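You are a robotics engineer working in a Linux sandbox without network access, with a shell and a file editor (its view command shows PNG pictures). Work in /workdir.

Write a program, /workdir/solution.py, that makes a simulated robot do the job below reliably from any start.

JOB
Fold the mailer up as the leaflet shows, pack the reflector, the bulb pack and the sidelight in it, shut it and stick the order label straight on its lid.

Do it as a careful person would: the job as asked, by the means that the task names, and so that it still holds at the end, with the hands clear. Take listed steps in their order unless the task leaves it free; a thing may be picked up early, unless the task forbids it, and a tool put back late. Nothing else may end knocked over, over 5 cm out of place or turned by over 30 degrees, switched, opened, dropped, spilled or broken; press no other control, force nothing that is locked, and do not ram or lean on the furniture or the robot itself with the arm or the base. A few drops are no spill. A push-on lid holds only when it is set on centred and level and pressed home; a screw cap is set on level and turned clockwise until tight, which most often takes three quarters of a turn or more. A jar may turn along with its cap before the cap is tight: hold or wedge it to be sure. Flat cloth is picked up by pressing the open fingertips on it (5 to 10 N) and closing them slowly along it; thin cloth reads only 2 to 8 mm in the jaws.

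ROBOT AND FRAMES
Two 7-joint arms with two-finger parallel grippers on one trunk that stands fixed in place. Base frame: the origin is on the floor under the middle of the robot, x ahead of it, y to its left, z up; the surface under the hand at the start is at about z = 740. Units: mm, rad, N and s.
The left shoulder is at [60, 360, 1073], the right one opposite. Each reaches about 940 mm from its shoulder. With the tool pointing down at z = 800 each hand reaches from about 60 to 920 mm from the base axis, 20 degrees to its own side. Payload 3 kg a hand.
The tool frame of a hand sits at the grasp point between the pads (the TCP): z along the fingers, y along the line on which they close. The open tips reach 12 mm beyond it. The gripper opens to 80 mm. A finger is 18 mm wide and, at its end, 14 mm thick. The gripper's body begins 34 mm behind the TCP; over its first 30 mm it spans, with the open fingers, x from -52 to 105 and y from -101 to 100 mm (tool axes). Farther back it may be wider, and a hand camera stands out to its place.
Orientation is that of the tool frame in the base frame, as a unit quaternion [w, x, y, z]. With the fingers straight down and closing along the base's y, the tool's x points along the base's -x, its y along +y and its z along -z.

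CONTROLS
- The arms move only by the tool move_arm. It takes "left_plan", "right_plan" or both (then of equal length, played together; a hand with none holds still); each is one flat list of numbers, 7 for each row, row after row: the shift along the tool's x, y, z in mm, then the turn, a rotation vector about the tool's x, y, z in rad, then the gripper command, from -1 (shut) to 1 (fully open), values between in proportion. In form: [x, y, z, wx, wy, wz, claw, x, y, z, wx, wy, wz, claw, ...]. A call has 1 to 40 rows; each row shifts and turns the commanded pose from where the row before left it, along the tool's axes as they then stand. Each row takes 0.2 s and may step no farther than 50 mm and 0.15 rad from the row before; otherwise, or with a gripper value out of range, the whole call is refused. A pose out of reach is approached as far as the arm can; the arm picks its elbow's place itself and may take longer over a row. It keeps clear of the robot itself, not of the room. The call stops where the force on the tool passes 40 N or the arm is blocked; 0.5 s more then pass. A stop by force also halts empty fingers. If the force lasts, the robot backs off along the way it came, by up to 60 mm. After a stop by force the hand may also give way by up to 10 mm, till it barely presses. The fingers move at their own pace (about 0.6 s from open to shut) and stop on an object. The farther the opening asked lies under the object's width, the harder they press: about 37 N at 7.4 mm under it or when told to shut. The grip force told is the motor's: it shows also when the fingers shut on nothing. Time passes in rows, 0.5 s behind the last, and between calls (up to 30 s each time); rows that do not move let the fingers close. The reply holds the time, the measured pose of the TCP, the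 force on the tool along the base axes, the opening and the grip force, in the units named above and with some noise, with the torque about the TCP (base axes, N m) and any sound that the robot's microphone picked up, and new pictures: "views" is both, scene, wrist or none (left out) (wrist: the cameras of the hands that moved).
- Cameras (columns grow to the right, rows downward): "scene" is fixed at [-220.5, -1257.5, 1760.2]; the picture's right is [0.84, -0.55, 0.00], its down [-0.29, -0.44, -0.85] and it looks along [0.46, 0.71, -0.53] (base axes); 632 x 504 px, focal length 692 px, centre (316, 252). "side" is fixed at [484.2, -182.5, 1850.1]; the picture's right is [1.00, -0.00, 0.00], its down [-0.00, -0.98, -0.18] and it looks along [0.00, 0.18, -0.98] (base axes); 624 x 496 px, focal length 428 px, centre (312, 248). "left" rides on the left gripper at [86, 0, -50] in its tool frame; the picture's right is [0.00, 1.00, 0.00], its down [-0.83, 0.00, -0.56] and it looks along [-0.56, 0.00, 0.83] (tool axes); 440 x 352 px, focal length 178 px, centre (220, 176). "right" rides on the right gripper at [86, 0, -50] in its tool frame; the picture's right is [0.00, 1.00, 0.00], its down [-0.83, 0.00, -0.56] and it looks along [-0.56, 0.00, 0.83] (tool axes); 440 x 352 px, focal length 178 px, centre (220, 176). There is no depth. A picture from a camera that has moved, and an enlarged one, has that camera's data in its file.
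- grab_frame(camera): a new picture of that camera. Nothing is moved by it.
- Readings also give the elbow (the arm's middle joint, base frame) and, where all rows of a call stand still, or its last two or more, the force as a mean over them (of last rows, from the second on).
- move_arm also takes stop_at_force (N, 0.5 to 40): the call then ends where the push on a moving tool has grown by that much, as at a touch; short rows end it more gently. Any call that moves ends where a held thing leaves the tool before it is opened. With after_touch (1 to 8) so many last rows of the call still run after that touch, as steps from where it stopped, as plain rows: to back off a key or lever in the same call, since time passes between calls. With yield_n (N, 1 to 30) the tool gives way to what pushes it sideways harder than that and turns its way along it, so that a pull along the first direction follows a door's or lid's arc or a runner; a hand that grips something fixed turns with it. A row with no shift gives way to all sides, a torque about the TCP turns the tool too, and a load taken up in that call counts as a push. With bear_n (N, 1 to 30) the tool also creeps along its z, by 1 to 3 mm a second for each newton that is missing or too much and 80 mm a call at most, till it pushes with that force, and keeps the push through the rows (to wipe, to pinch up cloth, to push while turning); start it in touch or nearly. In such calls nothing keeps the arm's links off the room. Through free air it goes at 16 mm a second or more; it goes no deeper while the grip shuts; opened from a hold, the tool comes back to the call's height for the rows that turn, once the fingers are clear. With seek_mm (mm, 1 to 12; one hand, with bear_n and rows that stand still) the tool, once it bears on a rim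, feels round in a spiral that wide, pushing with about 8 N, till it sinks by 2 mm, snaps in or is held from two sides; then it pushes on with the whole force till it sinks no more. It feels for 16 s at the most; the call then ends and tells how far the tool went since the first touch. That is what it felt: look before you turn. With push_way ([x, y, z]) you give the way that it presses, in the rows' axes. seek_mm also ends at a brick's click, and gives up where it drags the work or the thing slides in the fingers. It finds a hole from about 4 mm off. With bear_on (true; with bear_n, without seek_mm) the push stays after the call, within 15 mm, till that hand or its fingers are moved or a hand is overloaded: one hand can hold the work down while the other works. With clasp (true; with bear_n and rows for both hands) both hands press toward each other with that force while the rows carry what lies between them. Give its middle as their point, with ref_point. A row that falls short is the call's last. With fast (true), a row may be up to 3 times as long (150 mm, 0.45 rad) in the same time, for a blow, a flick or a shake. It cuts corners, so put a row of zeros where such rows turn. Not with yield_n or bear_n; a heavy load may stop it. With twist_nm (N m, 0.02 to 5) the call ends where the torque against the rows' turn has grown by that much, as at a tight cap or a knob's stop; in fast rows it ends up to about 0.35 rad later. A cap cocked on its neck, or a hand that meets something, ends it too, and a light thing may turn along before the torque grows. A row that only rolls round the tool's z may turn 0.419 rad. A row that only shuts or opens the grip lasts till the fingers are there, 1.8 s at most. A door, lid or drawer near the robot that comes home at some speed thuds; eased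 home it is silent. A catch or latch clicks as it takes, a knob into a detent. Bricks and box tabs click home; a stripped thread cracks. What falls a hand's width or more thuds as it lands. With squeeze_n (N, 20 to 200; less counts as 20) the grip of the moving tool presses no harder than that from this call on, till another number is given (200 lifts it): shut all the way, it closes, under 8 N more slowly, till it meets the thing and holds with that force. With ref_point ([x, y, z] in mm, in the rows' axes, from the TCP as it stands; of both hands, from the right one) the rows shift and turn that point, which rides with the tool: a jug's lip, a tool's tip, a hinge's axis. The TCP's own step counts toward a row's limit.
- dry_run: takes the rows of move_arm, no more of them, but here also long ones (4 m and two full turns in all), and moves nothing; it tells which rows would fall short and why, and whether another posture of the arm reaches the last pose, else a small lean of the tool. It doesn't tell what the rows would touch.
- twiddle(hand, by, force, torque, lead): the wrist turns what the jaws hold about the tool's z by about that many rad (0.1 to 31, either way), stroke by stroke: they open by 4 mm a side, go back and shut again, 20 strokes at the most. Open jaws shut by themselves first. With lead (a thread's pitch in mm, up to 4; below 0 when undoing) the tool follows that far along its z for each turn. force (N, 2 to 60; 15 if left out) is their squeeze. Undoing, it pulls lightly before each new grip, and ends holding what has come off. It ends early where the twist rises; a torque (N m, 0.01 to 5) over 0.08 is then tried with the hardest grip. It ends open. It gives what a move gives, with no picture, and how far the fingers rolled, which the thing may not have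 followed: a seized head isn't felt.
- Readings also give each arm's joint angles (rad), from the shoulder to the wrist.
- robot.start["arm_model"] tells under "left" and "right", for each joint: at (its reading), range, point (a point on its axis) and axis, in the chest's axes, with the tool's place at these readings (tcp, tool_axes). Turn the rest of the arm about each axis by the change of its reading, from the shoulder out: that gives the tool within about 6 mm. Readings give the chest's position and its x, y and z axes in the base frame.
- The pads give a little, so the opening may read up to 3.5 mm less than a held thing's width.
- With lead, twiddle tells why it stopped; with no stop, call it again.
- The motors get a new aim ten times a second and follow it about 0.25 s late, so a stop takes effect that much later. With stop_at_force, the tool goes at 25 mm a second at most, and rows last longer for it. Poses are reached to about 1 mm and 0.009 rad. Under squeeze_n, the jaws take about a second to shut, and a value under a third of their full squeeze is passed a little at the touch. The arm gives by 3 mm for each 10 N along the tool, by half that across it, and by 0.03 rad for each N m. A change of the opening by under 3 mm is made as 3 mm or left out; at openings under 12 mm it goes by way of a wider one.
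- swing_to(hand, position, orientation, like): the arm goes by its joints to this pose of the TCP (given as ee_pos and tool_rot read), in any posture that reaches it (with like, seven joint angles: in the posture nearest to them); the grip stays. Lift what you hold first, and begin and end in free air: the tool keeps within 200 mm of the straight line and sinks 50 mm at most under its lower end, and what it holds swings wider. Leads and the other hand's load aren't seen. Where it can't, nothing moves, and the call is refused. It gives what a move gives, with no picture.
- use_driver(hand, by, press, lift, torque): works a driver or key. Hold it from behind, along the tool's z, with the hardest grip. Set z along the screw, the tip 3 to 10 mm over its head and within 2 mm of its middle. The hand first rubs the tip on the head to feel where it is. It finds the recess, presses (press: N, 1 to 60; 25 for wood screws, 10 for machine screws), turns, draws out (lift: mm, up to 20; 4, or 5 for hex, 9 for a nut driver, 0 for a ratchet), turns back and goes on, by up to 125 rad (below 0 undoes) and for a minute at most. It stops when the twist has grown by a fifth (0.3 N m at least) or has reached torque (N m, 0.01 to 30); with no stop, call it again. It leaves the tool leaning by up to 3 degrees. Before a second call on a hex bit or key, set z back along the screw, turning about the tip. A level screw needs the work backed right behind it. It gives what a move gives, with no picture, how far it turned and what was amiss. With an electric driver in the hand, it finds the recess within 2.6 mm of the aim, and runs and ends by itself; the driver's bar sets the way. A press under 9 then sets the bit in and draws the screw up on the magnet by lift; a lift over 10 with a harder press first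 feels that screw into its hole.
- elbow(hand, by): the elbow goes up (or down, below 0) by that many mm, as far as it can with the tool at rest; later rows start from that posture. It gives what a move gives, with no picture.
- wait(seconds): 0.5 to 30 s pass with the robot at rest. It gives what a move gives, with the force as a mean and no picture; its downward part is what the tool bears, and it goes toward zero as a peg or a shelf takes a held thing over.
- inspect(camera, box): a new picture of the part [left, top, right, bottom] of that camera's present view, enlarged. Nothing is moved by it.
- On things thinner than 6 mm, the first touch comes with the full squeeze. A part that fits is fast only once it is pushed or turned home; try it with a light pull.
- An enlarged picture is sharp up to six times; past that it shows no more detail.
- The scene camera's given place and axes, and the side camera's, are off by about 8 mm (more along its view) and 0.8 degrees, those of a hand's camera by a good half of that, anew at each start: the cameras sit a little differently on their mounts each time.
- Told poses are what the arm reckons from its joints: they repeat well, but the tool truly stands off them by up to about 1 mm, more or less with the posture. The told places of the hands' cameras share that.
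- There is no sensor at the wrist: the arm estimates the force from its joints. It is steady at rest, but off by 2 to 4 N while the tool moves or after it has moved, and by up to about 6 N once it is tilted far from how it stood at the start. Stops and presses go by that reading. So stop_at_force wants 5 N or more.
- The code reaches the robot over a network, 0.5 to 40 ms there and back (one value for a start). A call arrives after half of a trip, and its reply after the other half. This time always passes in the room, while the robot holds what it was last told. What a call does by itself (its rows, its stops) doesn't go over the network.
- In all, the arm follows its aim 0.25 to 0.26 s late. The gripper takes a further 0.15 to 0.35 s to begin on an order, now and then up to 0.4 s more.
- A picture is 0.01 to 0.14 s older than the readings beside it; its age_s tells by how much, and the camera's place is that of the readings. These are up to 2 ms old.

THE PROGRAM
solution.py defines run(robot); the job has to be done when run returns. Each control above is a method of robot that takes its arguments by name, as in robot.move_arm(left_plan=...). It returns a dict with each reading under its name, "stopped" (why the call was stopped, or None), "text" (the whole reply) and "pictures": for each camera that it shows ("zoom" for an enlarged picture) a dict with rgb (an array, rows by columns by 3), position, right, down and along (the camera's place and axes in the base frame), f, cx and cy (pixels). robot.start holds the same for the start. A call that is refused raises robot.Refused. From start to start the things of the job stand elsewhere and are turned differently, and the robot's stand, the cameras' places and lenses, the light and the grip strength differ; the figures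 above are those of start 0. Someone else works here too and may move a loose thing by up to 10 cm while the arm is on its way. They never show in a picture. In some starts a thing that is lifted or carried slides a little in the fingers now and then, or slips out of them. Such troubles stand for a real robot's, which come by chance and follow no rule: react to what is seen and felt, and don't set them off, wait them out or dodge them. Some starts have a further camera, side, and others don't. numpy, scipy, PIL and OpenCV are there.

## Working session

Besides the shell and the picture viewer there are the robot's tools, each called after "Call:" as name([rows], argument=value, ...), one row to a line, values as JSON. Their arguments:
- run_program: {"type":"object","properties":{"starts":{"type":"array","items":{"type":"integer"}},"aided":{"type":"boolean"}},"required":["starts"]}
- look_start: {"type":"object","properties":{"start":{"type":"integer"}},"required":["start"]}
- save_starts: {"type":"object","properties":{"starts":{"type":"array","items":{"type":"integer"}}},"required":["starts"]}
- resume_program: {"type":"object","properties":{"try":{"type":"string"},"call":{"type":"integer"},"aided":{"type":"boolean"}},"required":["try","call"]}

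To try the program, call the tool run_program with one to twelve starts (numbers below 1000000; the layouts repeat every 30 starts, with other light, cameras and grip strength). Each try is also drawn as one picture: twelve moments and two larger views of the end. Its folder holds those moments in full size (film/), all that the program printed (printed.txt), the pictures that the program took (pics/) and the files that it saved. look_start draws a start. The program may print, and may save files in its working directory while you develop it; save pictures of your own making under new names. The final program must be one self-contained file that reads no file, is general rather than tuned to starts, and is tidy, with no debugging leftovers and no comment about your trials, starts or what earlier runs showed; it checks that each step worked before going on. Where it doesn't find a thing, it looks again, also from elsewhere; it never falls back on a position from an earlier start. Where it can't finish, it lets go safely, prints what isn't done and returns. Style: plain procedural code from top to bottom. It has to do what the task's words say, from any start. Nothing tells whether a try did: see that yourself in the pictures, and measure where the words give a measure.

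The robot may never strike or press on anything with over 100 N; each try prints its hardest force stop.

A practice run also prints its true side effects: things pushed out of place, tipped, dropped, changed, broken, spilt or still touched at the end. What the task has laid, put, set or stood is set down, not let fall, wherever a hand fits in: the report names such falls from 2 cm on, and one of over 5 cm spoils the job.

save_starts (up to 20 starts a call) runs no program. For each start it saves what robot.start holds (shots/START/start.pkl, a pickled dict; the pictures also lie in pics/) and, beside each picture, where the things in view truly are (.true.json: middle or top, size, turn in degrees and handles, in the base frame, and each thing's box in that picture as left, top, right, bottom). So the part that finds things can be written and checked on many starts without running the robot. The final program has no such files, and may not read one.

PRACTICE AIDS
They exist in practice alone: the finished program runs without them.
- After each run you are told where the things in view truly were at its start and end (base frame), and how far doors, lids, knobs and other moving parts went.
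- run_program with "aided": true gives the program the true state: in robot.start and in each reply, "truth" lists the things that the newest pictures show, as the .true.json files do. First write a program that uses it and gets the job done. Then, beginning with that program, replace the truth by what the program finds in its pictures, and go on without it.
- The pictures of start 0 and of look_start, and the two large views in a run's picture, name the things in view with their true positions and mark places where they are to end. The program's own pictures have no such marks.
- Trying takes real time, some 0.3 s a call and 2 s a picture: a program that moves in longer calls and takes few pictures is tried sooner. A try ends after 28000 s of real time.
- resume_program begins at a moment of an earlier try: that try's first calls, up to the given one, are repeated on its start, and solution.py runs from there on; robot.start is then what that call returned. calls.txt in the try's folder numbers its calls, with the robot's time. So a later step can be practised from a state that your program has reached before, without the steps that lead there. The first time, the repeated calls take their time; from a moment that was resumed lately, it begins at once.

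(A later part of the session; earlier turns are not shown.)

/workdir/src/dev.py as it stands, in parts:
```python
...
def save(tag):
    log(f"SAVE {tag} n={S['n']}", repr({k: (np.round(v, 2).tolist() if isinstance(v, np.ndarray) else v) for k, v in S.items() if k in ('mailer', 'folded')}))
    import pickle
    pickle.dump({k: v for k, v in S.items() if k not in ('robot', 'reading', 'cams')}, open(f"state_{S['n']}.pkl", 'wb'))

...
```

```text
truly, parts that move: mailer right front ear turns from 90 (shut) to 0 (open) degrees: -0 at the start, -19.2 to 153.5 on the way, 89.4 at the end; mailer right wall top turns from 90 (shut) to 0 (open) degrees: -0 at the start, -0 to 98.2 on the way, 88.1 at the end; mailer right outer wall turns from 90 (shut) to 0 (open) degrees: -0 at the start, -0 to 90.4 on the way, 89.6 at the end; mailer right inner wall turns from 90 (shut) to 0 (open) degrees: -0 at the start, -0 to 115.8 on the way, 91.2 at the end; mailer front wall turns from 90 (shut) to 0 (open) degrees: 0 at the start, 0 to 143.3 on the way, 89.5 at the end; mailer right back ear turns from 90 (shut) to 0 (open) degrees: 0 at the start, -6 to 137.2 on the way, 89.5 at the end; mailer left lid wing turns from 90 (shut) to 0 (open) degrees: 0 at the start, -0.2 to 157.7 on the way, 91 at the end; mailer tuck flap turns from 90 (shut) to 0 (open) degrees: -0 at the start, -0 to 118.9 on the way, 88.1 at the end
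Done: finding the things
Done: making room
Trouble in move_both: the arm met something
Done: the front wall
Done: the back wall
Done: the right ears
Done: the left ears
Done: the left side wall
Done: the right side wall
Done: packing the reflector
Done: packing the bulb pack
Done: packing the sidelight
Done: the left wing
Done: the right wing
Done: shutting the lid
Done: the label

start 83: the program ran to its end; ended at 955 s after 449 calls; force stops 1, the hardest at 40 N; side effects: none; picture: runs/105_start83/film.png
truly, at the start (base frame, mm): mailer middle [482.0, -20.0, 741.0], turned 124.0 degrees; reflector middle [424.0, 231.0, 748.0], turned 171.0 degrees; mailer inside top [479.0, -23.0, 743.0], turned 124.0 degrees; bulb pack middle [567.0, 194.0, 748.0], turned -21.0 degrees; sidelight middle [585.0, 333.0, 748.0], turned -63.0 degrees; order label middle [540.0, -366.0, 816.0], turned -107.0 degrees; mailer left outer wall middle [549.0, -120.0, 741.0], turned to -0.0 degrees (shut 90.0, open 0.0); mailer left wall top middle [568.0, -149.0, 741.0], turned to -0.0 degrees (shut 90.0, open 0.0); mailer left inner wall middle [587.0, -177.0, 741.0], turned to -0.0 degrees (shut 90.0, open 0.0); mailer left back ear middle [474.0, -155.0, 741.0], turned to 0.0 degrees (shut 90.0, open 0.0); mailer left front ear middle [609.0, -64.0, 741.0], turned to -0.0 degrees (shut 90.0, open 0.0); mailer back wall middle [413.0, -67.0, 741.0], turned to -0.0 degrees (shut 90.0, open 0.0); mailer front wall middle [551.0, 26.0, 741.0], turned to 0.0 degrees (shut 90.0, open 0.0); mailer left lid wing middle [401.0, -195.0, 741.0], turned to 0.0 degrees (shut 90.0, open 0.0); leaflet middle [801.0, 18.0, 873.0], turned -98.0 degrees; mailer lid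 middle [345.0, -112.0, 741.0], turned to -0.0 degrees (shut 90.0, open 0.0)
truly, at the end (base frame, mm): mailer middle [495.0, 86.0, 741.0], turned -93.0 degrees; reflector middle [501.0, 132.0, 751.0], turned 176.0 degrees; mailer inside top [499.0, 86.0, 743.0], turned -93.0 degrees; bulb pack middle [501.0, 49.0, 751.0], turned -3.0 degrees; sidelight middle [502.0, 93.0, 751.0], turned -4.0 degrees; order label middle [494.0, 65.0, 804.0], turned -92.0 degrees; label feeder middle [592.0, -381.0, 777.0], turned -107.0 degrees; mailer right wall top middle [490.0, 1.0, 805.0], turned to 90.0 degrees (shut 90.0, open 0.0); mailer left wall top middle [499.0, 171.0, 804.0], turned to 94.8 degrees (shut 90.0, open 0.0); mailer left outer wall middle [499.0, 175.0, 773.0], turned to 89.6 degrees (shut 90.0, open 0.0); mailer right outer wall middle [490.0, -2.0, 773.0], turned to 89.6 degrees (shut 90.0, open 0.0); mailer left front ear middle [470.0, 173.0, 772.0], turned to 89.4 degrees (shut 90.0, open 0.0); mailer right lid wing middle [492.0, 9.0, 779.0], turned to 89.6 degrees (shut 90.0, open 0.0); mailer right back ear middle [519.0, 0.0, 771.0], turned to 89.5 degrees (shut 90.0, open 0.0); mailer right inner wall middle [490.0, 5.0, 774.0], turned to 89.3 degrees (shut 90.0, open 0.0); mailer left inner wall middle [499.0, 167.0, 773.0], turned to 84.5 degrees (shut 90.0, open 0.0)
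truly, parts that move: mailer left outer wall turns from 90 (shut) to 0 (open) degrees: -0 at the start, -2.2 to 90.5 on the way, 89.6 at the end; mailer left wall top turns from 90 (shut) to 0 (open) degrees: -0 at the start, -0.3 to 97.3 on the way, 94.8 at the end; mailer left inner wall turns from 90 (shut) to 0 (open) degrees: -0 at the start, -0 to 112.3 on the way, 84.5 at the end; mailer left back ear turns from 90 (shut) to 0 (open) degrees: 0 at the start, -6.6 to 137.8 on the way, 89.5 at the end; mailer left front ear turns from 90 (shut) to 0 (open) degrees: -0 at the start, -19.5 to 158 on the way, 89.4 at the end; mailer back wall turns from 90 (shut) to 0 (open) degrees: -0 at the start, -0 to 139.1 on the way, 91 at the end; mailer front wall turns from 90 (shut) to 0 (open) degrees: 0 at the start, -0.1 to 143.5 on the way, 89.4 at the end; mailer left lid wing turns from 90 (shut) to 0 (open) degrees: 0 at the start, -0.1 to 158.6 on the way, 94.1 at the end
Done: finding the things
Done: making room
Done: the front wall
Done: the back wall
Done: the right ears
Done: the left ears
Done: the left side wall
Done: the right side wall
Done: packing the reflector
Done: packing the bulb pack
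Done: packing the sidelight
Done: the left wing
Done: the right wing
Done: shutting the lid
Done: the label

start 84: the program ran to its end; ended at 947 s after 433 calls; force stops 1, the hardest at 40 N; side effects: none; picture: runs/105_start84/film.png
truly, at the start (base frame, mm): mailer middle [459.0, -301.0, 742.0], turned 123.0 degrees; reflector middle [485.0, 289.0, 748.0], turned -30.0 degrees; mailer inside top [455.0, -303.0, 743.0], turned 123.0 degrees; bulb pack middle [621.0, 130.0, 748.0], turned 164.0 degrees; sidelight middle [623.0, -51.0, 748.0], turned -154.0 degrees; order label middle [478.0, -568.0, 816.0], turned -91.0 degrees; mailer back wall middle [389.0, -347.0, 742.0], turned to -0.0 degrees (shut 90.0, open 0.0); mailer front wall middle [528.0, -256.0, 742.0], turned to 0.0 degrees (shut 90.0, open 0.0); mailer left outer wall middle [525.0, -402.0, 742.0], turned to 0.0 degrees (shut 90.0, open 0.0); mailer left back ear middle [450.0, -436.0, 742.0], turned to 0.0 degrees (shut 90.0, open 0.0); mailer left front ear middle [586.0, -346.0, 741.0], turned to -0.0 degrees (shut 90.0, open 0.0); mailer left wall top middle [544.0, -431.0, 742.0], turned to -0.0 degrees (shut 90.0, open 0.0); mailer right outer wall middle [393.0, -201.0, 742.0], turned to -0.0 degrees (shut 90.0, open 0.0); mailer right back ear middle [332.0, -256.0, 742.0], turned to 0.0 degrees (shut 90.0, open 0.0); mailer lid middle [321.0, -392.0, 742.0], turned to -0.0 degrees (shut 90.0, open 0.0); mailer right front ear middle [468.0, -167.0, 742.0], turned to 0.0 degrees (shut 90.0, open 0.0)
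truly, at the end (base frame, mm): mailer middle [495.0, 2.0, 741.0], turned -90.0 degrees; reflector middle [500.0, 49.0, 751.0], turned -1.0 degrees; bulb pack middle [501.0, -34.0, 751.0], turned -180.0 degrees; sidelight middle [502.0, 10.0, 751.0], turned 178.0 degrees; order label middle [496.0, -18.0, 804.0], turned -90.0 degrees; mailer right wall top middle [495.0, -83.0, 804.0], turned to 94.2 degrees (shut 90.0, open 0.0); mailer left wall top middle [496.0, 88.0, 804.0], turned to 94.8 degrees (shut 90.0, open 0.0); label feeder middle [532.0, -569.0, 777.0], turned -91.0 degrees; mailer right outer wall middle [495.0, -86.0, 773.0], turned to 89.6 degrees (shut 90.0, open 0.0); mailer left outer wall middle [496.0, 91.0, 773.0], turned to 89.6 degrees (shut 90.0, open 0.0); mailer right lid wing middle [497.0, -75.0, 779.0], turned to 89.0 degrees (shut 90.0, open 0.0); mailer left front ear middle [467.0, 88.0, 772.0], turned to 89.4 degrees (shut 90.0, open 0.0); mailer right inner wall middle [495.0, -79.0, 773.0], turned to 85.1 degrees (shut 90.0, open 0.0); mailer right back ear middle [523.0, -83.0, 771.0], turned to 89.5 degrees (shut 90.0, open 0.0); mailer left lid wing middle [498.0, 78.0, 779.0], turned to 92.9 degrees (shut 90.0, open 0.0); mailer left inner wall middle [496.0, 84.0, 773.0], turned to 84.5 degrees (shut 90.0, open 0.0)
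truly, parts that move: mailer back wall turns from 90 (shut) to 0 (open) degrees: -0 at the start, -0 to 139 on the way, 91.1 at the end; mailer front wall turns from 90 (shut) to 0 (open) degrees: 0 at the start, 0 to 144.4 on the way, 89.3 at the end; mailer left outer wall turns from 90 (shut) to 0 (open) degrees: 0 at the start, 0 to 90.5 on the way, 89.6 at the end; mailer left back ear turns from 90 (shut) to 0 (open) degrees: 0 at the start, -6.5 to 135.6 on the way, 89.5 at the end; mailer left front ear turns from 90 (shut) to 0 (open) degrees: -0 at the start, -22.1 to 157.7 on the way, 89.4 at the end; mailer left wall top turns from 90 (shut) to 0 (open) degrees: -0 at the start, -0.4 to 97.6 on the way, 94.8 at the end; mailer right outer wall turns from 90 (shut) to 0 (open) degrees: -0 at the start, -0 to 90.4 on the way, 89.6 at the end; mailer right back ear turns from 90 (shut) to 0 (open) degrees: 0 at the start, -6.5 to 140.4 on the way, 89.5 at the end
Done: finding the things
Done: making room
Trouble in move_both: the arm met something
Done: the front wall
Done: the back wall
Done: the right ears
Done: the left ears
Done: the left side wall
Done: the right side wall
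Done: packing the reflector
Done: packing the bulb pack
Done: packing the sidelight
Done: the left wing
Done: the right wing
Done: shutting the lid
Done: the label

start 85: the program ran to its end; ended at 885 s after 413 calls; force stops 0; side effects: none; picture: runs/105_start85/film.png
truly, at the start (base frame, mm): mailer middle [521.0, -92.0, 741.0], turned -90.0 degrees; reflector middle [542.0, 337.0, 748.0], turned 28.0 degrees; mailer inside top [525.0, -92.0, 743.0], turned -90.0 degrees; bulb pack middle [676.0, 141.0, 748.0], turned 12.0 degrees; sidelight middle [781.0, 110.0, 748.0], turned 143.0 degrees; order label middle [545.0, -471.0, 816.0], turned -82.0 degrees; mailer right front ear middle [439.0, -199.0, 741.0], turned to -0.0 degrees (shut 90.0, open 0.0); mailer right wall top middle [521.0, -247.0, 741.0], turned to -0.0 degrees (shut 90.0, open 0.0); mailer right outer wall middle [521.0, -212.0, 741.0], turned to -0.0 degrees (shut 90.0, open 0.0); mailer right inner wall middle [521.0, -281.0, 741.0], turned to -0.0 degrees (shut 90.0, open 0.0); mailer left inner wall middle [521.0, 97.0, 741.0], turned to -0.0 degrees (shut 90.0, open 0.0); mailer right back ear middle [602.0, -200.0, 741.0], turned to 0.0 degrees (shut 90.0, open 0.0); mailer left wall top middle [521.0, 63.0, 741.0], turned to -0.0 degrees (shut 90.0, open 0.0); mailer front wall middle [438.0, -92.0, 741.0], turned to -0.0 degrees (shut 90.0, open 0.0); mailer left outer wall middle [521.0, 28.0, 741.0], turned to -0.0 degrees (shut 90.0, open 0.0); mailer left back ear middle [603.0, 16.0, 741.0], turned to 0.0 degrees (shut 90.0, open 0.0)
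truly, at the end (base frame, mm): mailer middle [559.0, 3.0, 741.0], turned -92.0 degrees; reflector middle [565.0, 49.0, 751.0], turned -3.0 degrees; mailer inside top [563.0, 3.0, 743.0], turned -92.0 degrees; bulb pack middle [564.0, -33.0, 751.0], turned -1.0 degrees; sidelight middle [565.0, 11.0, 751.0], turned 177.0 degrees; order label middle [558.0, -17.0, 804.0], turned -91.0 degrees; label feeder middle [599.0, -463.0, 777.0], turned -82.0 degrees; mailer right wall top middle [556.0, -82.0, 804.0], turned to 91.2 degrees (shut 90.0, open 0.0); mailer left wall top middle [561.0, 89.0, 804.0], turned to 94.8 degrees (shut 90.0, open 0.0); mailer left front ear middle [532.0, 89.0, 772.0], turned to 89.4 degrees (shut 90.0, open 0.0); mailer right outer wall middle [556.0, -85.0, 773.0], turned to 89.6 degrees (shut 90.0, open 0.0); mailer left outer wall middle [561.0, 92.0, 773.0], turned to 89.6 degrees (shut 90.0, open 0.0); mailer right lid wing middle [558.0, -74.0, 779.0], turned to 89.0 degrees (shut 90.0, open 0.0); mailer right inner wall middle [556.0, -78.0, 774.0], turned to 88.1 degrees (shut 90.0, open 0.0); mailer left inner wall middle [561.0, 85.0, 773.0], turned to 84.5 degrees (shut 90.0, open 0.0); mailer left lid wing middle [562.0, 79.0, 779.0], turned to 92.8 degrees (shut 90.0, open 0.0)
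truly, parts that move: mailer right front ear turns from 90 (shut) to 0 (open) degrees: -0 at the start, -25 to 155.8 on the way, 89.4 at the end; mailer right wall top turns from 90 (shut) to 0 (open) degrees: -0 at the start, -0 to 98.2 on the way, 91.2 at the end; mailer right outer wall turns from 90 (shut) to 0 (open) degrees: -0 at the start, -0 to 90.4 on the way, 89.6 at the end; mailer right inner wall turns from 90 (shut) to 0 (open) degrees: -0 at the start, -0 to 119 on the way, 88.1 at the end; mailer left inner wall turns from 90 (shut) to 0 (open) degrees: -0 at the start, -0 to 111.7 on the way, 84.5 at the end; mailer right back ear turns from 90 (shut) to 0 (open) degrees: 0 at the start, -5.1 to 138.4 on the way, 89.5 at the end; mailer left wall top turns from 90 (shut) to 0 (open) degrees: -0 at the start, -0.3 to 98.8 on the way, 94.8 at the end; mailer front wall turns from 90 (shut) to 0 (open) degrees: -0 at the start, -0 to 145.5 on the way, 89.3 at the end
Done: finding the things
Done: making room
Done: the front wall
Done: the back wall
Done: the right ears
Done: the left ears
Done: the left side wall
Done: the right side wall
Done: packing the reflector
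Done: packing the bulb pack
Done: packing the sidelight
Done: the left wing
Done: the right wing
Done: shutting the lid
Done: the label

start 87: the program ran to its end; ended at 1074 s after 486 calls; force stops 2, the hardest at 40 N; side effects: none; picture: runs/105_start87/film.png
truly, at the start (base frame, mm): mailer middle [452.0, -124.0, 741.0], turned -152.0 degrees; reflector middle [573.0, 165.0, 748.0], turned -122.0 degrees; mailer inside top [454.0, -128.0, 743.0], turned -152.0 degrees; bulb pack middle [344.0, 132.0, 748.0], turned 115.0 degrees; sidelight middle [468.0, 105.0, 748.0], turned 59.0 degrees; order label middle [593.0, -534.0, 816.0], turned -91.0 degrees; mailer tuck flap middle [564.0, -339.0, 741.0], turned to -0.0 degrees (shut 90.0, open 0.0); mailer lid middle [528.0, -270.0, 741.0], turned to -0.0 degrees (shut 90.0, open 0.0); mailer right lid wing middle [439.0, -316.0, 741.0], turned to 0.0 degrees (shut 90.0, open 0.0); mailer back wall middle [491.0, -198.0, 741.0], turned to -0.0 degrees (shut 90.0, open 0.0); mailer right back ear middle [394.0, -246.0, 741.0], turned to 0.0 degrees (shut 90.0, open 0.0); mailer left lid wing middle [617.0, -224.0, 741.0], turned to 0.0 degrees (shut 90.0, open 0.0); mailer left back ear middle [585.0, -147.0, 741.0], turned to 0.0 degrees (shut 90.0, open 0.0); label feeder middle [647.0, -534.0, 777.0], turned -91.0 degrees; mailer right outer wall middle [346.0, -180.0, 741.0], turned to -0.0 degrees (shut 90.0, open 0.0); mailer right wall top middle [315.0, -196.0, 741.0], turned to -0.0 degrees (shut 90.0, open 0.0)
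truly, at the end (base frame, mm): mailer middle [498.0, 6.0, 741.0], turned -91.0 degrees; reflector middle [503.0, 51.0, 751.0], turned 180.0 degrees; mailer inside top [502.0, 6.0, 743.0], turned -91.0 degrees; bulb pack middle [505.0, -32.0, 751.0], turned 179.0 degrees; sidelight middle [506.0, 13.0, 751.0], turned -1.0 degrees; order label middle [499.0, -14.0, 804.0], turned -92.0 degrees; mailer right wall top middle [497.0, -79.0, 805.0], turned to 88.0 degrees (shut 90.0, open 0.0); mailer left wall top middle [500.0, 91.0, 804.0], turned to 94.8 degrees (shut 90.0, open 0.0); mailer right outer wall middle [497.0, -82.0, 773.0], turned to 89.6 degrees (shut 90.0, open 0.0); mailer left outer wall middle [500.0, 95.0, 773.0], turned to 89.6 degrees (shut 90.0, open 0.0); label feeder middle [647.0, -534.0, 777.0], turned -91.0 degrees; mailer right lid wing middle [499.0, -71.0, 780.0], turned to 89.0 degrees (shut 90.0, open 0.0); mailer left front ear middle [471.0, 92.0, 772.0], turned to 89.4 degrees (shut 90.0, open 0.0); mailer right front ear middle [468.0, -78.0, 772.0], turned to 89.4 degrees (shut 90.0, open 0.0); mailer right inner wall middle [497.0, -75.0, 774.0], turned to 91.3 degrees (shut 90.0, open 0.0); mailer left lid wing middle [501.0, 82.0, 780.0], turned to 93.1 degrees (shut 90.0, open 0.0)
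truly, parts that move: mailer tuck flap turns from 90 (shut) to 0 (open) degrees: -0 at the start, -0 to 120.2 on the way, 88.1 at the end; mailer lid turns from 90 (shut) to 0 (open) degrees: -0 at the start, -2 to 91.5 on the way, 91.5 at the end; mailer right lid wing turns from 90 (shut) to 0 (open) degrees: 0 at the start, 0 to 151.2 on the way, 89 at the end; mailer back wall turns from 90 (shut) to 0 (open) degrees: -0 at the start, -0 to 140.7 on the way, 90.7 at the end; mailer right back ear turns from 90 (shut) to 0 (open) degrees: 0 at the start, -9.2 to 137 on the way, 89.4 at the end; mailer left lid wing turns from 90 (shut) to 0 (open) degrees: 0 at the start, -0.3 to 158 on the way, 93.1 at the end; mailer left back ear turns from 90 (shut) to 0 (open) degrees: 0 at the start, -9.2 to 139.5 on the way, 89.5 at the end; mailer right outer wall turns from 90 (shut) to 0 (open) degrees: -0 at the start, -0 to 90.4 on the way, 89.6 at the end
Done: finding the things
Done: making room
Done: the front wall
Done: the back wall
Done: the right ears
Done: the left ears
Done: the left side wall
Done: the right side wall
Done: packing the reflector
Done: packing the bulb pack
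Done: packing the sidelight
Done: the left wing
Done: the right wing
Done: shutting the lid
Done: the label

start 88: the program ran to its end; ended at 941 s after 430 calls; force stops 1, the hardest at 40 N; side effects: none; picture: runs/105_start88/film.png
truly, at the start (base frame, mm): mailer middle [466.0, -78.0, 741.0], turned -142.0 degrees; reflector middle [323.0, 195.0, 748.0], turned 12.0 degrees; mailer inside top [468.0, -81.0, 743.0], turned -142.0 degrees; bulb pack middle [572.0, 197.0, 748.0], turned 138.0 degrees; sidelight middle [450.0, 155.0, 748.0], turned 46.0 degrees; order label middle [441.0, -506.0, 816.0], turned -62.0 degrees; mailer right lid wing middle [489.0, -269.0, 741.0], turned to 0.0 degrees (shut 90.0, open 0.0); mailer right back ear middle [432.0, -209.0, 741.0], turned to 0.0 degrees (shut 90.0, open 0.0); mailer lid middle [568.0, -207.0, 741.0], turned to -0.0 degrees (shut 90.0, open 0.0); label feeder middle [489.0, -480.0, 777.0], turned -62.0 degrees; mailer back wall middle [517.0, -143.0, 741.0], turned to -0.0 degrees (shut 90.0, open 0.0); mailer tuck flap middle [616.0, -268.0, 741.0], turned to -0.0 degrees (shut 90.0, open 0.0); mailer right outer wall middle [372.0, -152.0, 741.0], turned to -0.0 degrees (shut 90.0, open 0.0); mailer right wall top middle [344.0, -174.0, 741.0], turned to -0.0 degrees (shut 90.0, open 0.0); mailer right inner wall middle [318.0, -195.0, 741.0], turned to -0.0 degrees (shut 90.0, open 0.0); mailer left front ear middle [500.0, 53.0, 741.0], turned to -0.0 degrees (shut 90.0, open 0.0)
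truly, at the end (base frame, mm): mailer middle [496.0, 0.0, 741.0], turned -90.0 degrees; reflector middle [499.0, 46.0, 751.0], turned -1.0 degrees; mailer inside top [500.0, 0.0, 743.0], turned -90.0 degrees; bulb pack middle [501.0, -38.0, 751.0], turned -179.0 degrees; sidelight middle [502.0, 6.0, 751.0], turned 0.0 degrees; order label middle [498.0, -21.0, 804.0], turned -89.0 degrees; label feeder middle [489.0, -480.0, 777.0], turned -62.0 degrees; mailer left wall top middle [496.0, 85.0, 804.0], turned to 94.8 degrees (shut 90.0, open 0.0); mailer right wall top middle [497.0, -85.0, 805.0], turned to 88.6 degrees (shut 90.0, open 0.0); mailer left outer wall middle [496.0, 88.0, 773.0], turned to 89.6 degrees (shut 90.0, open 0.0); mailer right outer wall middle [497.0, -89.0, 773.0], turned to 89.6 degrees (shut 90.0, open 0.0); mailer left front ear middle [467.0, 85.0, 772.0], turned to 89.4 degrees (shut 90.0, open 0.0); mailer right lid wing middle [498.0, -77.0, 779.0], turned to 89.7 degrees (shut 90.0, open 0.0); mailer left lid wing middle [497.0, 76.0, 779.0], turned to 92.4 degrees (shut 90.0, open 0.0); mailer right front ear middle [467.0, -86.0, 772.0], turned to 89.4 degrees (shut 90.0, open 0.0); mailer left inner wall middle [496.0, 81.0, 773.0], turned to 84.5 degrees (shut 90.0, open 0.0)
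truly, parts that move: mailer right lid wing turns from 90 (shut) to 0 (open) degrees: 0 at the start, -1.6 to 152.1 on the way, 89.7 at the end; mailer right back ear turns from 90 (shut) to 0 (open) degrees: 0 at the start, -7.8 to 139.2 on the way, 89.5 at the end; mailer lid turns from 90 (shut) to 0 (open) degrees: -0 at the start, -0 to 91.5 on the way, 91.5 at the end; mailer back wall turns from 90 (shut) to 0 (open) degrees: -0 at the start, -0 to 140 on the way, 91 at the end; mailer tuck flap turns from 90 (shut) to 0 (open) degrees: -0 at the start, -0 to 115.7 on the way, 88.1 at the end; mailer right outer wall turns from 90 (shut) to 0 (open) degrees: -0 at the start, -0 to 90.4 on the way, 89.6 at the end; mailer right wall top turns from 90 (shut) to 0 (open) degrees: -0 at the start, -0 to 98.4 on the way, 88.6 at the end; mailer right inner wall turns from 90 (shut) to 0 (open) degrees: -0 at the start, -0 to 118.2 on the way, 90.7 at the end
Done: finding the things
Done: making room
Done: the front wall
Done: the back wall
Done: the right ears
Done: the left ears
Done: the left side wall
Done: the right side wall
Done: packing the reflector
Done: packing the bulb pack
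Done: packing the sidelight
Done: the left wing
Done: the right wing
Done: shutting the lid
Done: the label

start 89: the program ran to its end; ended at 897 s after 414 calls; force stops 0; side effects: none; picture: runs/105_start89/film.png
truly, at the start (base frame, mm): mailer middle [366.0, -90.0, 741.0], turned -89.0 degrees; reflector middle [523.0, 212.0, 748.0], turned -19.0 degrees; mailer inside top [370.0, -90.0, 743.0], turned -89.0 degrees; bulb pack middle [511.0, 103.0, 748.0], turned -113.0 degrees; sidelight middle [410.0, 252.0, 748.0], turned -10.0 degrees; order label middle [440.0, -520.0, 816.0], turned -115.0 degrees; mailer left lid wing middle [529.0, 12.0, 741.0], turned to 0.0 degrees (shut 90.0, open 0.0); mailer left back ear middle [447.0, 19.0, 741.0], turned to 0.0 degrees (shut 90.0, open 0.0); mailer right lid wing middle [531.0, -188.0, 741.0], turned to 0.0 degrees (shut 90.0, open 0.0); mailer left inner wall middle [364.0, 99.0, 741.0], turned to -0.0 degrees (shut 90.0, open 0.0); label feeder middle [489.0, -543.0, 777.0], turned -115.0 degrees; mailer left wall top middle [365.0, 65.0, 741.0], turned to -0.0 degrees (shut 90.0, open 0.0); mailer right back ear middle [449.0, -196.0, 741.0], turned to 0.0 degrees (shut 90.0, open 0.0); mailer left outer wall middle [365.0, 30.0, 741.0], turned to -0.0 degrees (shut 90.0, open 0.0); mailer right inner wall middle [368.0, -278.0, 741.0], turned to -0.0 degrees (shut 90.0, open 0.0); mailer right wall top middle [368.0, -244.0, 741.0], turned to -0.0 degrees (shut 90.0, open 0.0)
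truly, at the end (base frame, mm): mailer middle [495.0, -2.0, 741.0], turned -90.0 degrees; reflector middle [500.0, 43.0, 751.0], turned -2.0 degrees; mailer inside top [499.0, -2.0, 743.0], turned -90.0 degrees; bulb pack middle [503.0, -40.0, 751.0], turned 0.0 degrees; sidelight middle [502.0, 4.0, 751.0], turned -3.0 degrees; order label middle [496.0, -23.0, 804.0], turned -90.0 degrees; label feeder middle [489.0, -543.0, 777.0], turned -115.0 degrees; mailer left wall top middle [496.0, 83.0, 804.0], turned to 94.8 degrees (shut 90.0, open 0.0); mailer right wall top middle [494.0, -87.0, 804.0], turned to 94.5 degrees (shut 90.0, open 0.0); mailer left outer wall middle [496.0, 87.0, 773.0], turned to 89.6 degrees (shut 90.0, open 0.0); mailer right outer wall middle [494.0, -91.0, 773.0], turned to 89.6 degrees (shut 90.0, open 0.0); mailer left front ear middle [466.0, 83.0, 772.0], turned to 89.5 degrees (shut 90.0, open 0.0); mailer left lid wing middle [497.0, 74.0, 779.0], turned to 92.2 degrees (shut 90.0, open 0.0); mailer right lid wing middle [496.0, -79.0, 779.0], turned to 89.0 degrees (shut 90.0, open 0.0); mailer left inner wall middle [496.0, 79.0, 773.0], turned to 84.6 degrees (shut 90.0, open 0.0); mailer right front ear middle [465.0, -87.0, 772.0], turned to 89.5 degrees (shut 90.0, open 0.0)
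truly, parts that move: mailer left lid wing turns from 90 (shut) to 0 (open) degrees: 0 at the start, 0 to 157 on the way, 92.2 at the end; mailer left back ear turns from 90 (shut) to 0 (open) degrees: 0 at the start, -10.8 to 139.2 on the way, 89.5 at the end; mailer right lid wing turns from 90 (shut) to 0 (open) degrees: 0 at the start, 0 to 151.4 on the way, 89 at the end; mailer left inner wall turns from 90 (shut) to 0 (open) degrees: -0 at the start, -0 to 111.5 on the way, 84.6 at the end; mailer left wall top turns from 90 (shut) to 0 (open) degrees: -0 at the start, -0.4 to 98.1 on the way, 94.8 at the end; mailer right back ear turns from 90 (shut) to 0 (open) degrees: 0 at the start, -10.8 to 139 on the way, 89.5 at the end; mailer left outer wall turns from 90 (shut) to 0 (open) degrees: -0 at the start, -0 to 90.5 on the way, 89.6 at the end; mailer right inner wall turns from 90 (shut) to 0 (open) degrees: -0 at the start, -0 to 112.4 on the way, 84.8 at the end
Done: finding the things
Done: making room
Done: the front wall
Done: the back wall
Done: the right ears
Done: the left ears
Done: the left side wall
Done: the right side wall
Done: packing the reflector
Done: packing the bulb pack
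Done: packing the sidelight
Done: the left wing
Done: the right wing
Done: shutting the lid
Done: the label

start 90: the program ran to its end; ended at 878 s after 407 calls; force stops 0; side effects: none; picture: runs/105_start90/film.png
truly, at the start (base frame, mm): mailer middle [680.0, -102.0, 741.0], turned 58.0 degrees; reflector middle [828.0, 241.0, 748.0], turned -78.0 degrees; mailer inside top [676.0, -99.0, 743.0], turned 58.0 degrees; bulb pack middle [605.0, 161.0, 748.0], turned 3.0 degrees; sidelight middle [576.0, 297.0, 748.0], turned 163.0 degrees; order label middle [521.0, -353.0, 816.0], turned -121.0 degrees; label feeder middle [567.0, -380.0, 777.0], turned -121.0 degrees; mailer left inner wall middle [580.0, -262.0, 741.0], turned to -0.0 degrees (shut 90.0, open 0.0); mailer left wall top middle [598.0, -233.0, 741.0], turned to -0.0 degrees (shut 90.0, open 0.0); mailer left outer wall middle [617.0, -204.0, 741.0], turned to -0.0 degrees (shut 90.0, open 0.0); mailer left front ear middle [692.0, -236.0, 741.0], turned to -0.0 degrees (shut 90.0, open 0.0); mailer left back ear middle [554.0, -150.0, 741.0], turned to 0.0 degrees (shut 90.0, open 0.0); mailer left lid wing middle [487.0, -100.0, 741.0], turned to 0.0 degrees (shut 90.0, open 0.0); mailer front wall middle [750.0, -145.0, 741.0], turned to 0.0 degrees (shut 90.0, open 0.0); mailer back wall middle [609.0, -58.0, 741.0], turned to -0.0 degrees (shut 90.0, open 0.0); mailer lid middle [540.0, -15.0, 741.0], turned to -0.0 degrees (shut 90.0, open 0.0)
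truly, at the end (base frame, mm): mailer middle [571.0, 99.0, 741.0], turned -90.0 degrees; reflector middle [576.0, 144.0, 751.0], turned -2.0 degrees; mailer inside top [575.0, 99.0, 743.0], turned -90.0 degrees; bulb pack middle [577.0, 61.0, 751.0], turned 0.0 degrees; sidelight middle [575.0, 104.0, 751.0], turned 178.0 degrees; order label middle [572.0, 78.0, 804.0], turned -90.0 degrees; label feeder middle [567.0, -380.0, 777.0], turned -121.0 degrees; mailer right wall top middle [571.0, 14.0, 805.0], turned to 87.6 degrees (shut 90.0, open 0.0); mailer left wall top middle [572.0, 184.0, 804.0], turned to 94.8 degrees (shut 90.0, open 0.0); mailer right front ear middle [541.0, 14.0, 772.0], turned to 89.4 degrees (shut 90.0, open 0.0); mailer left front ear middle [542.0, 184.0, 772.0], turned to 89.4 degrees (shut 90.0, open 0.0); mailer right outer wall middle [571.0, 10.0, 773.0], turned to 89.6 degrees (shut 90.0, open 0.0); mailer left outer wall middle [572.0, 187.0, 773.0], turned to 89.6 degrees (shut 90.0, open 0.0); mailer right lid wing middle [572.0, 21.0, 779.0], turned to 89.1 degrees (shut 90.0, open 0.0); mailer right inner wall middle [571.0, 17.0, 774.0], turned to 91.8 degrees (shut 90.0, open 0.0); mailer left inner wall middle [572.0, 180.0, 773.0], turned to 84.6 degrees (shut 90.0, open 0.0)
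truly, parts that move: mailer left inner wall turns from 90 (shut) to 0 (open) degrees: -0 at the start, -0 to 108.8 on the way, 84.6 at the end; mailer left wall top turns from 90 (shut) to 0 (open) degrees: -0 at the start, -0.3 to 97.9 on the way, 94.8 at the end; mailer left outer wall turns from 90 (shut) to 0 (open) degrees: -0 at the start, -2.9 to 90.5 on the way, 89.6 at the end; mailer left front ear turns from 90 (shut) to 0 (open) degrees: -0 at the start, -19.2 to 155.4 on the way, 89.4 at the end; mailer left back ear turns from 90 (shut) to 0 (open) degrees: 0 at the start, -3 to 140.3 on the way, 89.5 at the end; mailer left lid wing turns from 90 (shut) to 0 (open) degrees: 0 at the start, 0 to 159 on the way, 92.5 at the end; mailer front wall turns from 90 (shut) to 0 (open) degrees: 0 at the start, 0 to 143.4 on the way, 89.5 at the end; mailer back wall turns from 90 (shut) to 0 (open) degrees: -0 at the start, -0 to 136.7 on the way, 90.9 at the end
Done: finding the things
Done: making room
Done: the front wall
Done: the back wall
Done: the right ears
Done: the left ears
Done: the left side wall
Done: the right side wall
Done: packing the reflector
Done: packing the bulb pack
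Done: packing the sidelight
Done: the left wing
Done: the right wing
Done: shutting the lid
Done: the label
```

```bash
cd /workdir && cp solution.py old/solution_105.py && cp src/all.py old/all_105.py && python3 - <<'E'
import glob
from PIL import Image, ImageDraw
tiles=[]
for d in sorted(glob.glob('/workdir/runs/105_start*')):
    f=sorted(glob.glob(d+'/pics/*_left.png'))[-1]
    im=Image.open(f).convert('RGB').crop((110,20,440,240)); ImageDraw.Draw(im).text((3,3),d[-7:],fill='yellow'); tiles.append(im)
W=Image.new('RGB',(330*5,440))
for k,t in enumerate(tiles): W.paste(t,(330*(k%5),220*(k//5)))
W.save('/workdir/tmp/m.png')
E
```

```text
(no output)
```

View /workdir/tmp/m.png

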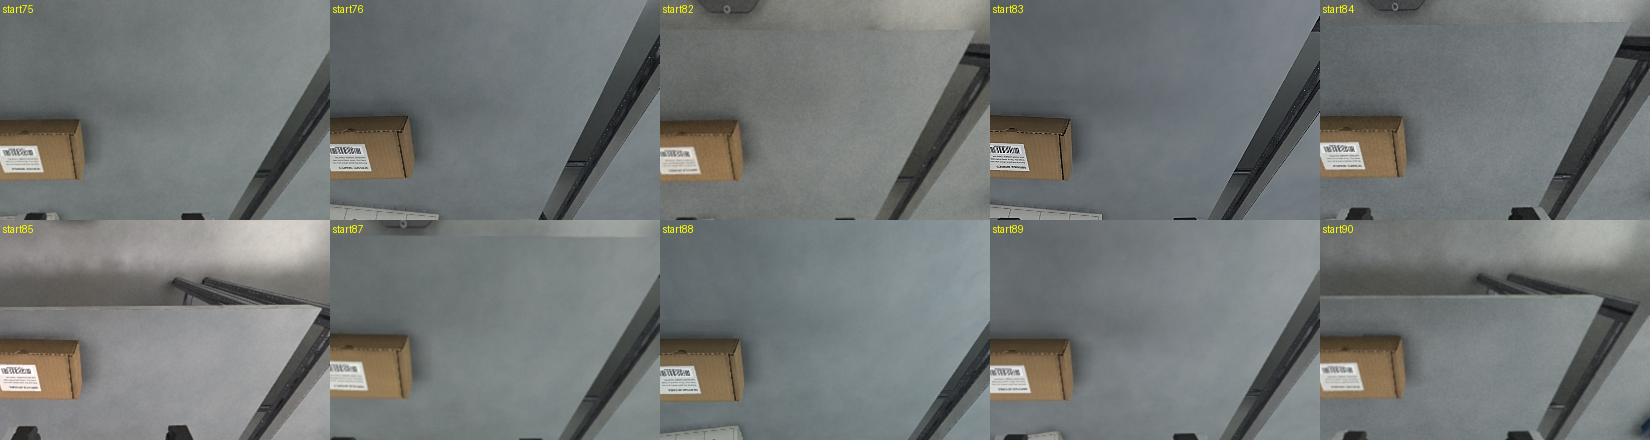

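Call:
run_program(starts=[91,92,93,94,96,97,98,99,100,101])

```text
start 91: the program ran to its end; ended at 949 s after 430 calls; force stops 1, the hardest at 40 N; side effects: none; picture: runs/106_start91/film.png
truly, at the start (base frame, mm): mailer middle [425.0, -123.0, 741.0], turned -122.0 degrees; reflector middle [487.0, 207.0, 748.0], turned 76.0 degrees; mailer inside top [428.0, -125.0, 743.0], turned -122.0 degrees; bulb pack middle [380.0, 181.0, 748.0], turned 72.0 degrees; sidelight middle [638.0, 94.0, 748.0], turned 61.0 degrees; order label middle [385.0, -580.0, 816.0], turned -52.0 degrees; mailer right lid wing middle [510.0, -295.0, 741.0], turned to 0.0 degrees (shut 90.0, open 0.0); mailer right back ear middle [436.0, -257.0, 741.0], turned to 0.0 degrees (shut 90.0, open 0.0); mailer lid middle [564.0, -211.0, 741.0], turned to -0.0 degrees (shut 90.0, open 0.0); mailer tuck flap middle [629.0, -252.0, 741.0], turned to -0.0 degrees (shut 90.0, open 0.0); mailer back wall middle [495.0, -167.0, 741.0], turned to -0.0 degrees (shut 90.0, open 0.0); mailer right outer wall middle [361.0, -224.0, 741.0], turned to -0.0 degrees (shut 90.0, open 0.0); mailer right wall top middle [342.0, -253.0, 741.0], turned to -0.0 degrees (shut 90.0, open 0.0); mailer right inner wall middle [324.0, -282.0, 741.0], turned to -0.0 degrees (shut 90.0, open 0.0); mailer left lid wing middle [617.0, -126.0, 741.0], turned to 0.0 degrees (shut 90.0, open 0.0); leaflet middle [842.0, -49.0, 873.0], turned -84.0 degrees
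truly, at the end (base frame, mm): mailer middle [496.0, 3.0, 741.0], turned -90.0 degrees; reflector middle [500.0, 49.0, 751.0], turned 179.0 degrees; mailer inside top [500.0, 3.0, 743.0], turned -90.0 degrees; bulb pack middle [504.0, -34.0, 751.0], turned -180.0 degrees; sidelight middle [504.0, 10.0, 751.0], turned 178.0 degrees; order label middle [497.0, -17.0, 804.0], turned -90.0 degrees; label feeder middle [427.0, -547.0, 777.0], turned -52.0 degrees; mailer left wall top middle [496.0, 89.0, 804.0], turned to 94.7 degrees (shut 90.0, open 0.0); mailer right wall top middle [495.0, -82.0, 805.0], turned to 87.7 degrees (shut 90.0, open 0.0); mailer left outer wall middle [496.0, 92.0, 773.0], turned to 89.6 degrees (shut 90.0, open 0.0); mailer right outer wall middle [495.0, -85.0, 773.0], turned to 89.6 degrees (shut 90.0, open 0.0); mailer left front ear middle [467.0, 89.0, 772.0], turned to 89.4 degrees (shut 90.0, open 0.0); mailer right lid wing middle [497.0, -74.0, 779.0], turned to 89.1 degrees (shut 90.0, open 0.0); mailer left lid wing middle [497.0, 79.0, 779.0], turned to 93.4 degrees (shut 90.0, open 0.0); mailer left inner wall middle [496.0, 85.0, 773.0], turned to 84.6 degrees (shut 90.0, open 0.0); mailer right front ear middle [466.0, -82.0, 772.0], turned to 89.4 degrees (shut 90.0, open 0.0)
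truly, parts that move: mailer right lid wing turns from 90 (shut) to 0 (open) degrees: 0 at the start, 0 to 150.4 on the way, 89.1 at the end; mailer right back ear turns from 90 (shut) to 0 (open) degrees: 0 at the start, -5.4 to 137.4 on the way, 89.5 at the end; mailer lid turns from 90 (shut) to 0 (open) degrees: -0 at the start, -0.4 to 91.5 on the way, 91.5 at the end; mailer tuck flap turns from 90 (shut) to 0 (open) degrees: -0 at the start, -0 to 115.7 on the way, 88.1 at the end; mailer back wall turns from 90 (shut) to 0 (open) degrees: -0 at the start, -0 to 138.3 on the way, 91.1 at the end; mailer right outer wall turns from 90 (shut) to 0 (open) degrees: -0 at the start, -0 to 90.4 on the way, 89.6 at the end; mailer right wall top turns from 90 (shut) to 0 (open) degrees: -0 at the start, -0 to 98.5 on the way, 87.7 at the end; mailer right inner wall turns from 90 (shut) to 0 (open) degrees: -0 at the start, -0 to 115.7 on the way, 91.7 at the end
Done: finding the things
Done: making room
Done: the front wall
Done: the back wall
Done: the right ears
Done: the left ears
Done: the left side wall
Done: the right side wall
Done: packing the reflector
Done: packing the bulb pack
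Done: packing the sidelight
Done: the left wing
Done: the right wing
Done: shutting the lid
Done: the label

start 92: the program ran to its end; ended at 993 s after 477 calls; force stops 1, the hardest at 40 N; side effects: none; picture: runs/106_start92/film.png
truly, at the start (base frame, mm): mailer middle [535.0, -46.0, 741.0], turned 162.0 degrees; reflector middle [494.0, 191.0, 748.0], turned 9.0 degrees; mailer inside top [534.0, -50.0, 743.0], turned 162.0 degrees; bulb pack middle [643.0, 165.0, 748.0], turned 16.0 degrees; sidelight middle [467.0, 394.0, 748.0], turned -1.0 degrees; order label middle [614.0, -418.0, 816.0], turned -87.0 degrees; mailer right front ear middle [458.0, 65.0, 741.0], turned to -0.0 degrees (shut 90.0, open 0.0); mailer front wall middle [560.0, 33.0, 741.0], turned to 0.0 degrees (shut 90.0, open 0.0); mailer lid middle [484.0, -203.0, 741.0], turned to -0.0 degrees (shut 90.0, open 0.0); mailer right wall top middle [388.0, 2.0, 741.0], turned to -0.0 degrees (shut 90.0, open 0.0); mailer right outer wall middle [421.0, -9.0, 741.0], turned to -0.0 degrees (shut 90.0, open 0.0); mailer right inner wall middle [355.0, 12.0, 741.0], turned to -0.0 degrees (shut 90.0, open 0.0); mailer tuck flap middle [460.0, -276.0, 741.0], turned to -0.0 degrees (shut 90.0, open 0.0); mailer back wall middle [509.0, -125.0, 741.0], turned to -0.0 degrees (shut 90.0, open 0.0); mailer right lid wing middle [389.0, -172.0, 741.0], turned to 0.0 degrees (shut 90.0, open 0.0); mailer left lid wing middle [579.0, -233.0, 741.0], turned to 0.0 degrees (shut 90.0, open 0.0)
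truly, at the end (base frame, mm): mailer middle [499.0, 35.0, 741.0], turned -91.0 degrees; reflector middle [504.0, 81.0, 751.0], turned -1.0 degrees; mailer inside top [503.0, 35.0, 743.0], turned -91.0 degrees; bulb pack middle [505.0, -2.0, 751.0], turned -1.0 degrees; sidelight middle [505.0, 42.0, 751.0], turned -2.0 degrees; order label middle [500.0, 14.0, 804.0], turned -91.0 degrees; label feeder middle [668.0, -415.0, 777.0], turned -87.0 degrees; mailer right wall top middle [497.0, -50.0, 804.0], turned to 94.0 degrees (shut 90.0, open 0.0); mailer left wall top middle [500.0, 121.0, 804.0], turned to 94.5 degrees (shut 90.0, open 0.0); mailer right outer wall middle [497.0, -53.0, 773.0], turned to 89.6 degrees (shut 90.0, open 0.0); mailer left outer wall middle [500.0, 124.0, 773.0], turned to 89.6 degrees (shut 90.0, open 0.0); mailer right lid wing middle [499.0, -42.0, 779.0], turned to 89.3 degrees (shut 90.0, open 0.0); mailer right front ear middle [468.0, -49.0, 772.0], turned to 89.5 degrees (shut 90.0, open 0.0); mailer left front ear middle [471.0, 121.0, 772.0], turned to 89.5 degrees (shut 90.0, open 0.0); mailer right inner wall middle [497.0, -46.0, 773.0], turned to 85.4 degrees (shut 90.0, open 0.0); mailer right back ear middle [525.0, -50.0, 771.0], turned to 89.5 degrees (shut 90.0, open 0.0)
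truly, parts that move: mailer right front ear turns from 90 (shut) to 0 (open) degrees: -0 at the start, -17.7 to 155.4 on the way, 89.5 at the end; mailer front wall turns from 90 (shut) to 0 (open) degrees: 0 at the start, 0 to 142.8 on the way, 89.3 at the end; mailer lid turns from 90 (shut) to 0 (open) degrees: -0 at the start, -1.8 to 91.5 on the way, 91.5 at the end; mailer right wall top turns from 90 (shut) to 0 (open) degrees: -0 at the start, -0 to 98.3 on the way, 94 at the end; mailer right outer wall turns from 90 (shut) to 0 (open) degrees: -0 at the start, -0 to 90.4 on the way, 89.6 at the end; mailer right inner wall turns from 90 (shut) to 0 (open) degrees: -0 at the start, -0 to 116.6 on the way, 85.4 at the end; mailer tuck flap turns from 90 (shut) to 0 (open) degrees: -0 at the start, -0.1 to 119.8 on the way, 88.1 at the end; mailer back wall turns from 90 (shut) to 0 (open) degrees: -0 at the start, -0.1 to 140.5 on the way, 91.1 at the end
Done: finding the things
Done: making room
Done: the front wall
Done: the back wall
Done: the right ears
Done: the left ears
Done: the left side wall
Done: the right side wall
Done: packing the reflector
Done: packing the bulb pack
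Done: packing the sidelight
Done: the left wing
Done: the right wing
Done: shutting the lid
Done: the label

start 93: the program ran to its end; ended at 909 s after 414 calls; force stops 0; side effects: none; picture: runs/106_start93/film.png
truly, at the start (base frame, mm): mailer middle [531.0, -278.0, 741.0], turned -17.0 degrees; reflector middle [530.0, 100.0, 748.0], turned -9.0 degrees; mailer inside top [532.0, -274.0, 743.0], turned -17.0 degrees; bulb pack middle [480.0, 286.0, 748.0], turned -55.0 degrees; sidelight middle [605.0, 215.0, 748.0], turned -40.0 degrees; order label middle [497.0, -510.0, 816.0], turned -90.0 degrees; mailer left front ear middle [404.0, -324.0, 741.0], turned to -0.0 degrees (shut 90.0, open 0.0); mailer left outer wall middle [416.0, -242.0, 741.0], turned to -0.0 degrees (shut 90.0, open 0.0); mailer left wall top middle [383.0, -232.0, 741.0], turned to -0.0 degrees (shut 90.0, open 0.0); mailer front wall middle [506.0, -357.0, 741.0], turned to 0.0 degrees (shut 90.0, open 0.0); mailer left inner wall middle [351.0, -222.0, 741.0], turned to -0.0 degrees (shut 90.0, open 0.0); mailer left back ear middle [453.0, -168.0, 741.0], turned to 0.0 degrees (shut 90.0, open 0.0); mailer back wall middle [556.0, -199.0, 741.0], turned to -0.0 degrees (shut 90.0, open 0.0); label feeder middle [551.0, -510.0, 777.0], turned -90.0 degrees; mailer right front ear middle [609.0, -388.0, 741.0], turned to -0.0 degrees (shut 90.0, open 0.0); mailer right outer wall middle [645.0, -314.0, 741.0], turned to -0.0 degrees (shut 90.0, open 0.0)
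truly, at the end (base frame, mm): mailer middle [496.0, 4.0, 741.0], turned -94.0 degrees; reflector middle [503.0, 49.0, 751.0], turned -4.0 degrees; mailer inside top [500.0, 4.0, 743.0], turned -94.0 degrees; bulb pack middle [501.0, -32.0, 751.0], turned -4.0 degrees; sidelight middle [504.0, 13.0, 751.0], turned -6.0 degrees; order label middle [495.0, -16.0, 804.0], turned -94.0 degrees; label feeder middle [551.0, -510.0, 777.0], turned -90.0 degrees; mailer right wall top middle [490.0, -81.0, 804.0], turned to 91.4 degrees (shut 90.0, open 0.0); mailer left wall top middle [501.0, 89.0, 804.0], turned to 90.8 degrees (shut 90.0, open 0.0); mailer right outer wall middle [490.0, -84.0, 773.0], turned to 89.6 degrees (shut 90.0, open 0.0); mailer left outer wall middle [501.0, 92.0, 773.0], turned to 89.6 degrees (shut 90.0, open 0.0); mailer right back ear middle [518.0, -83.0, 771.0], turned to 89.5 degrees (shut 90.0, open 0.0); mailer right inner wall middle [490.0, -77.0, 774.0], turned to 88.0 degrees (shut 90.0, open 0.0); mailer right lid wing middle [492.0, -72.0, 779.0], turned to 93.4 degrees (shut 90.0, open 0.0); mailer left front ear middle [472.0, 91.0, 772.0], turned to 89.6 degrees (shut 90.0, open 0.0); mailer right front ear middle [461.0, -79.0, 772.0], turned to 89.4 degrees (shut 90.0, open 0.0)
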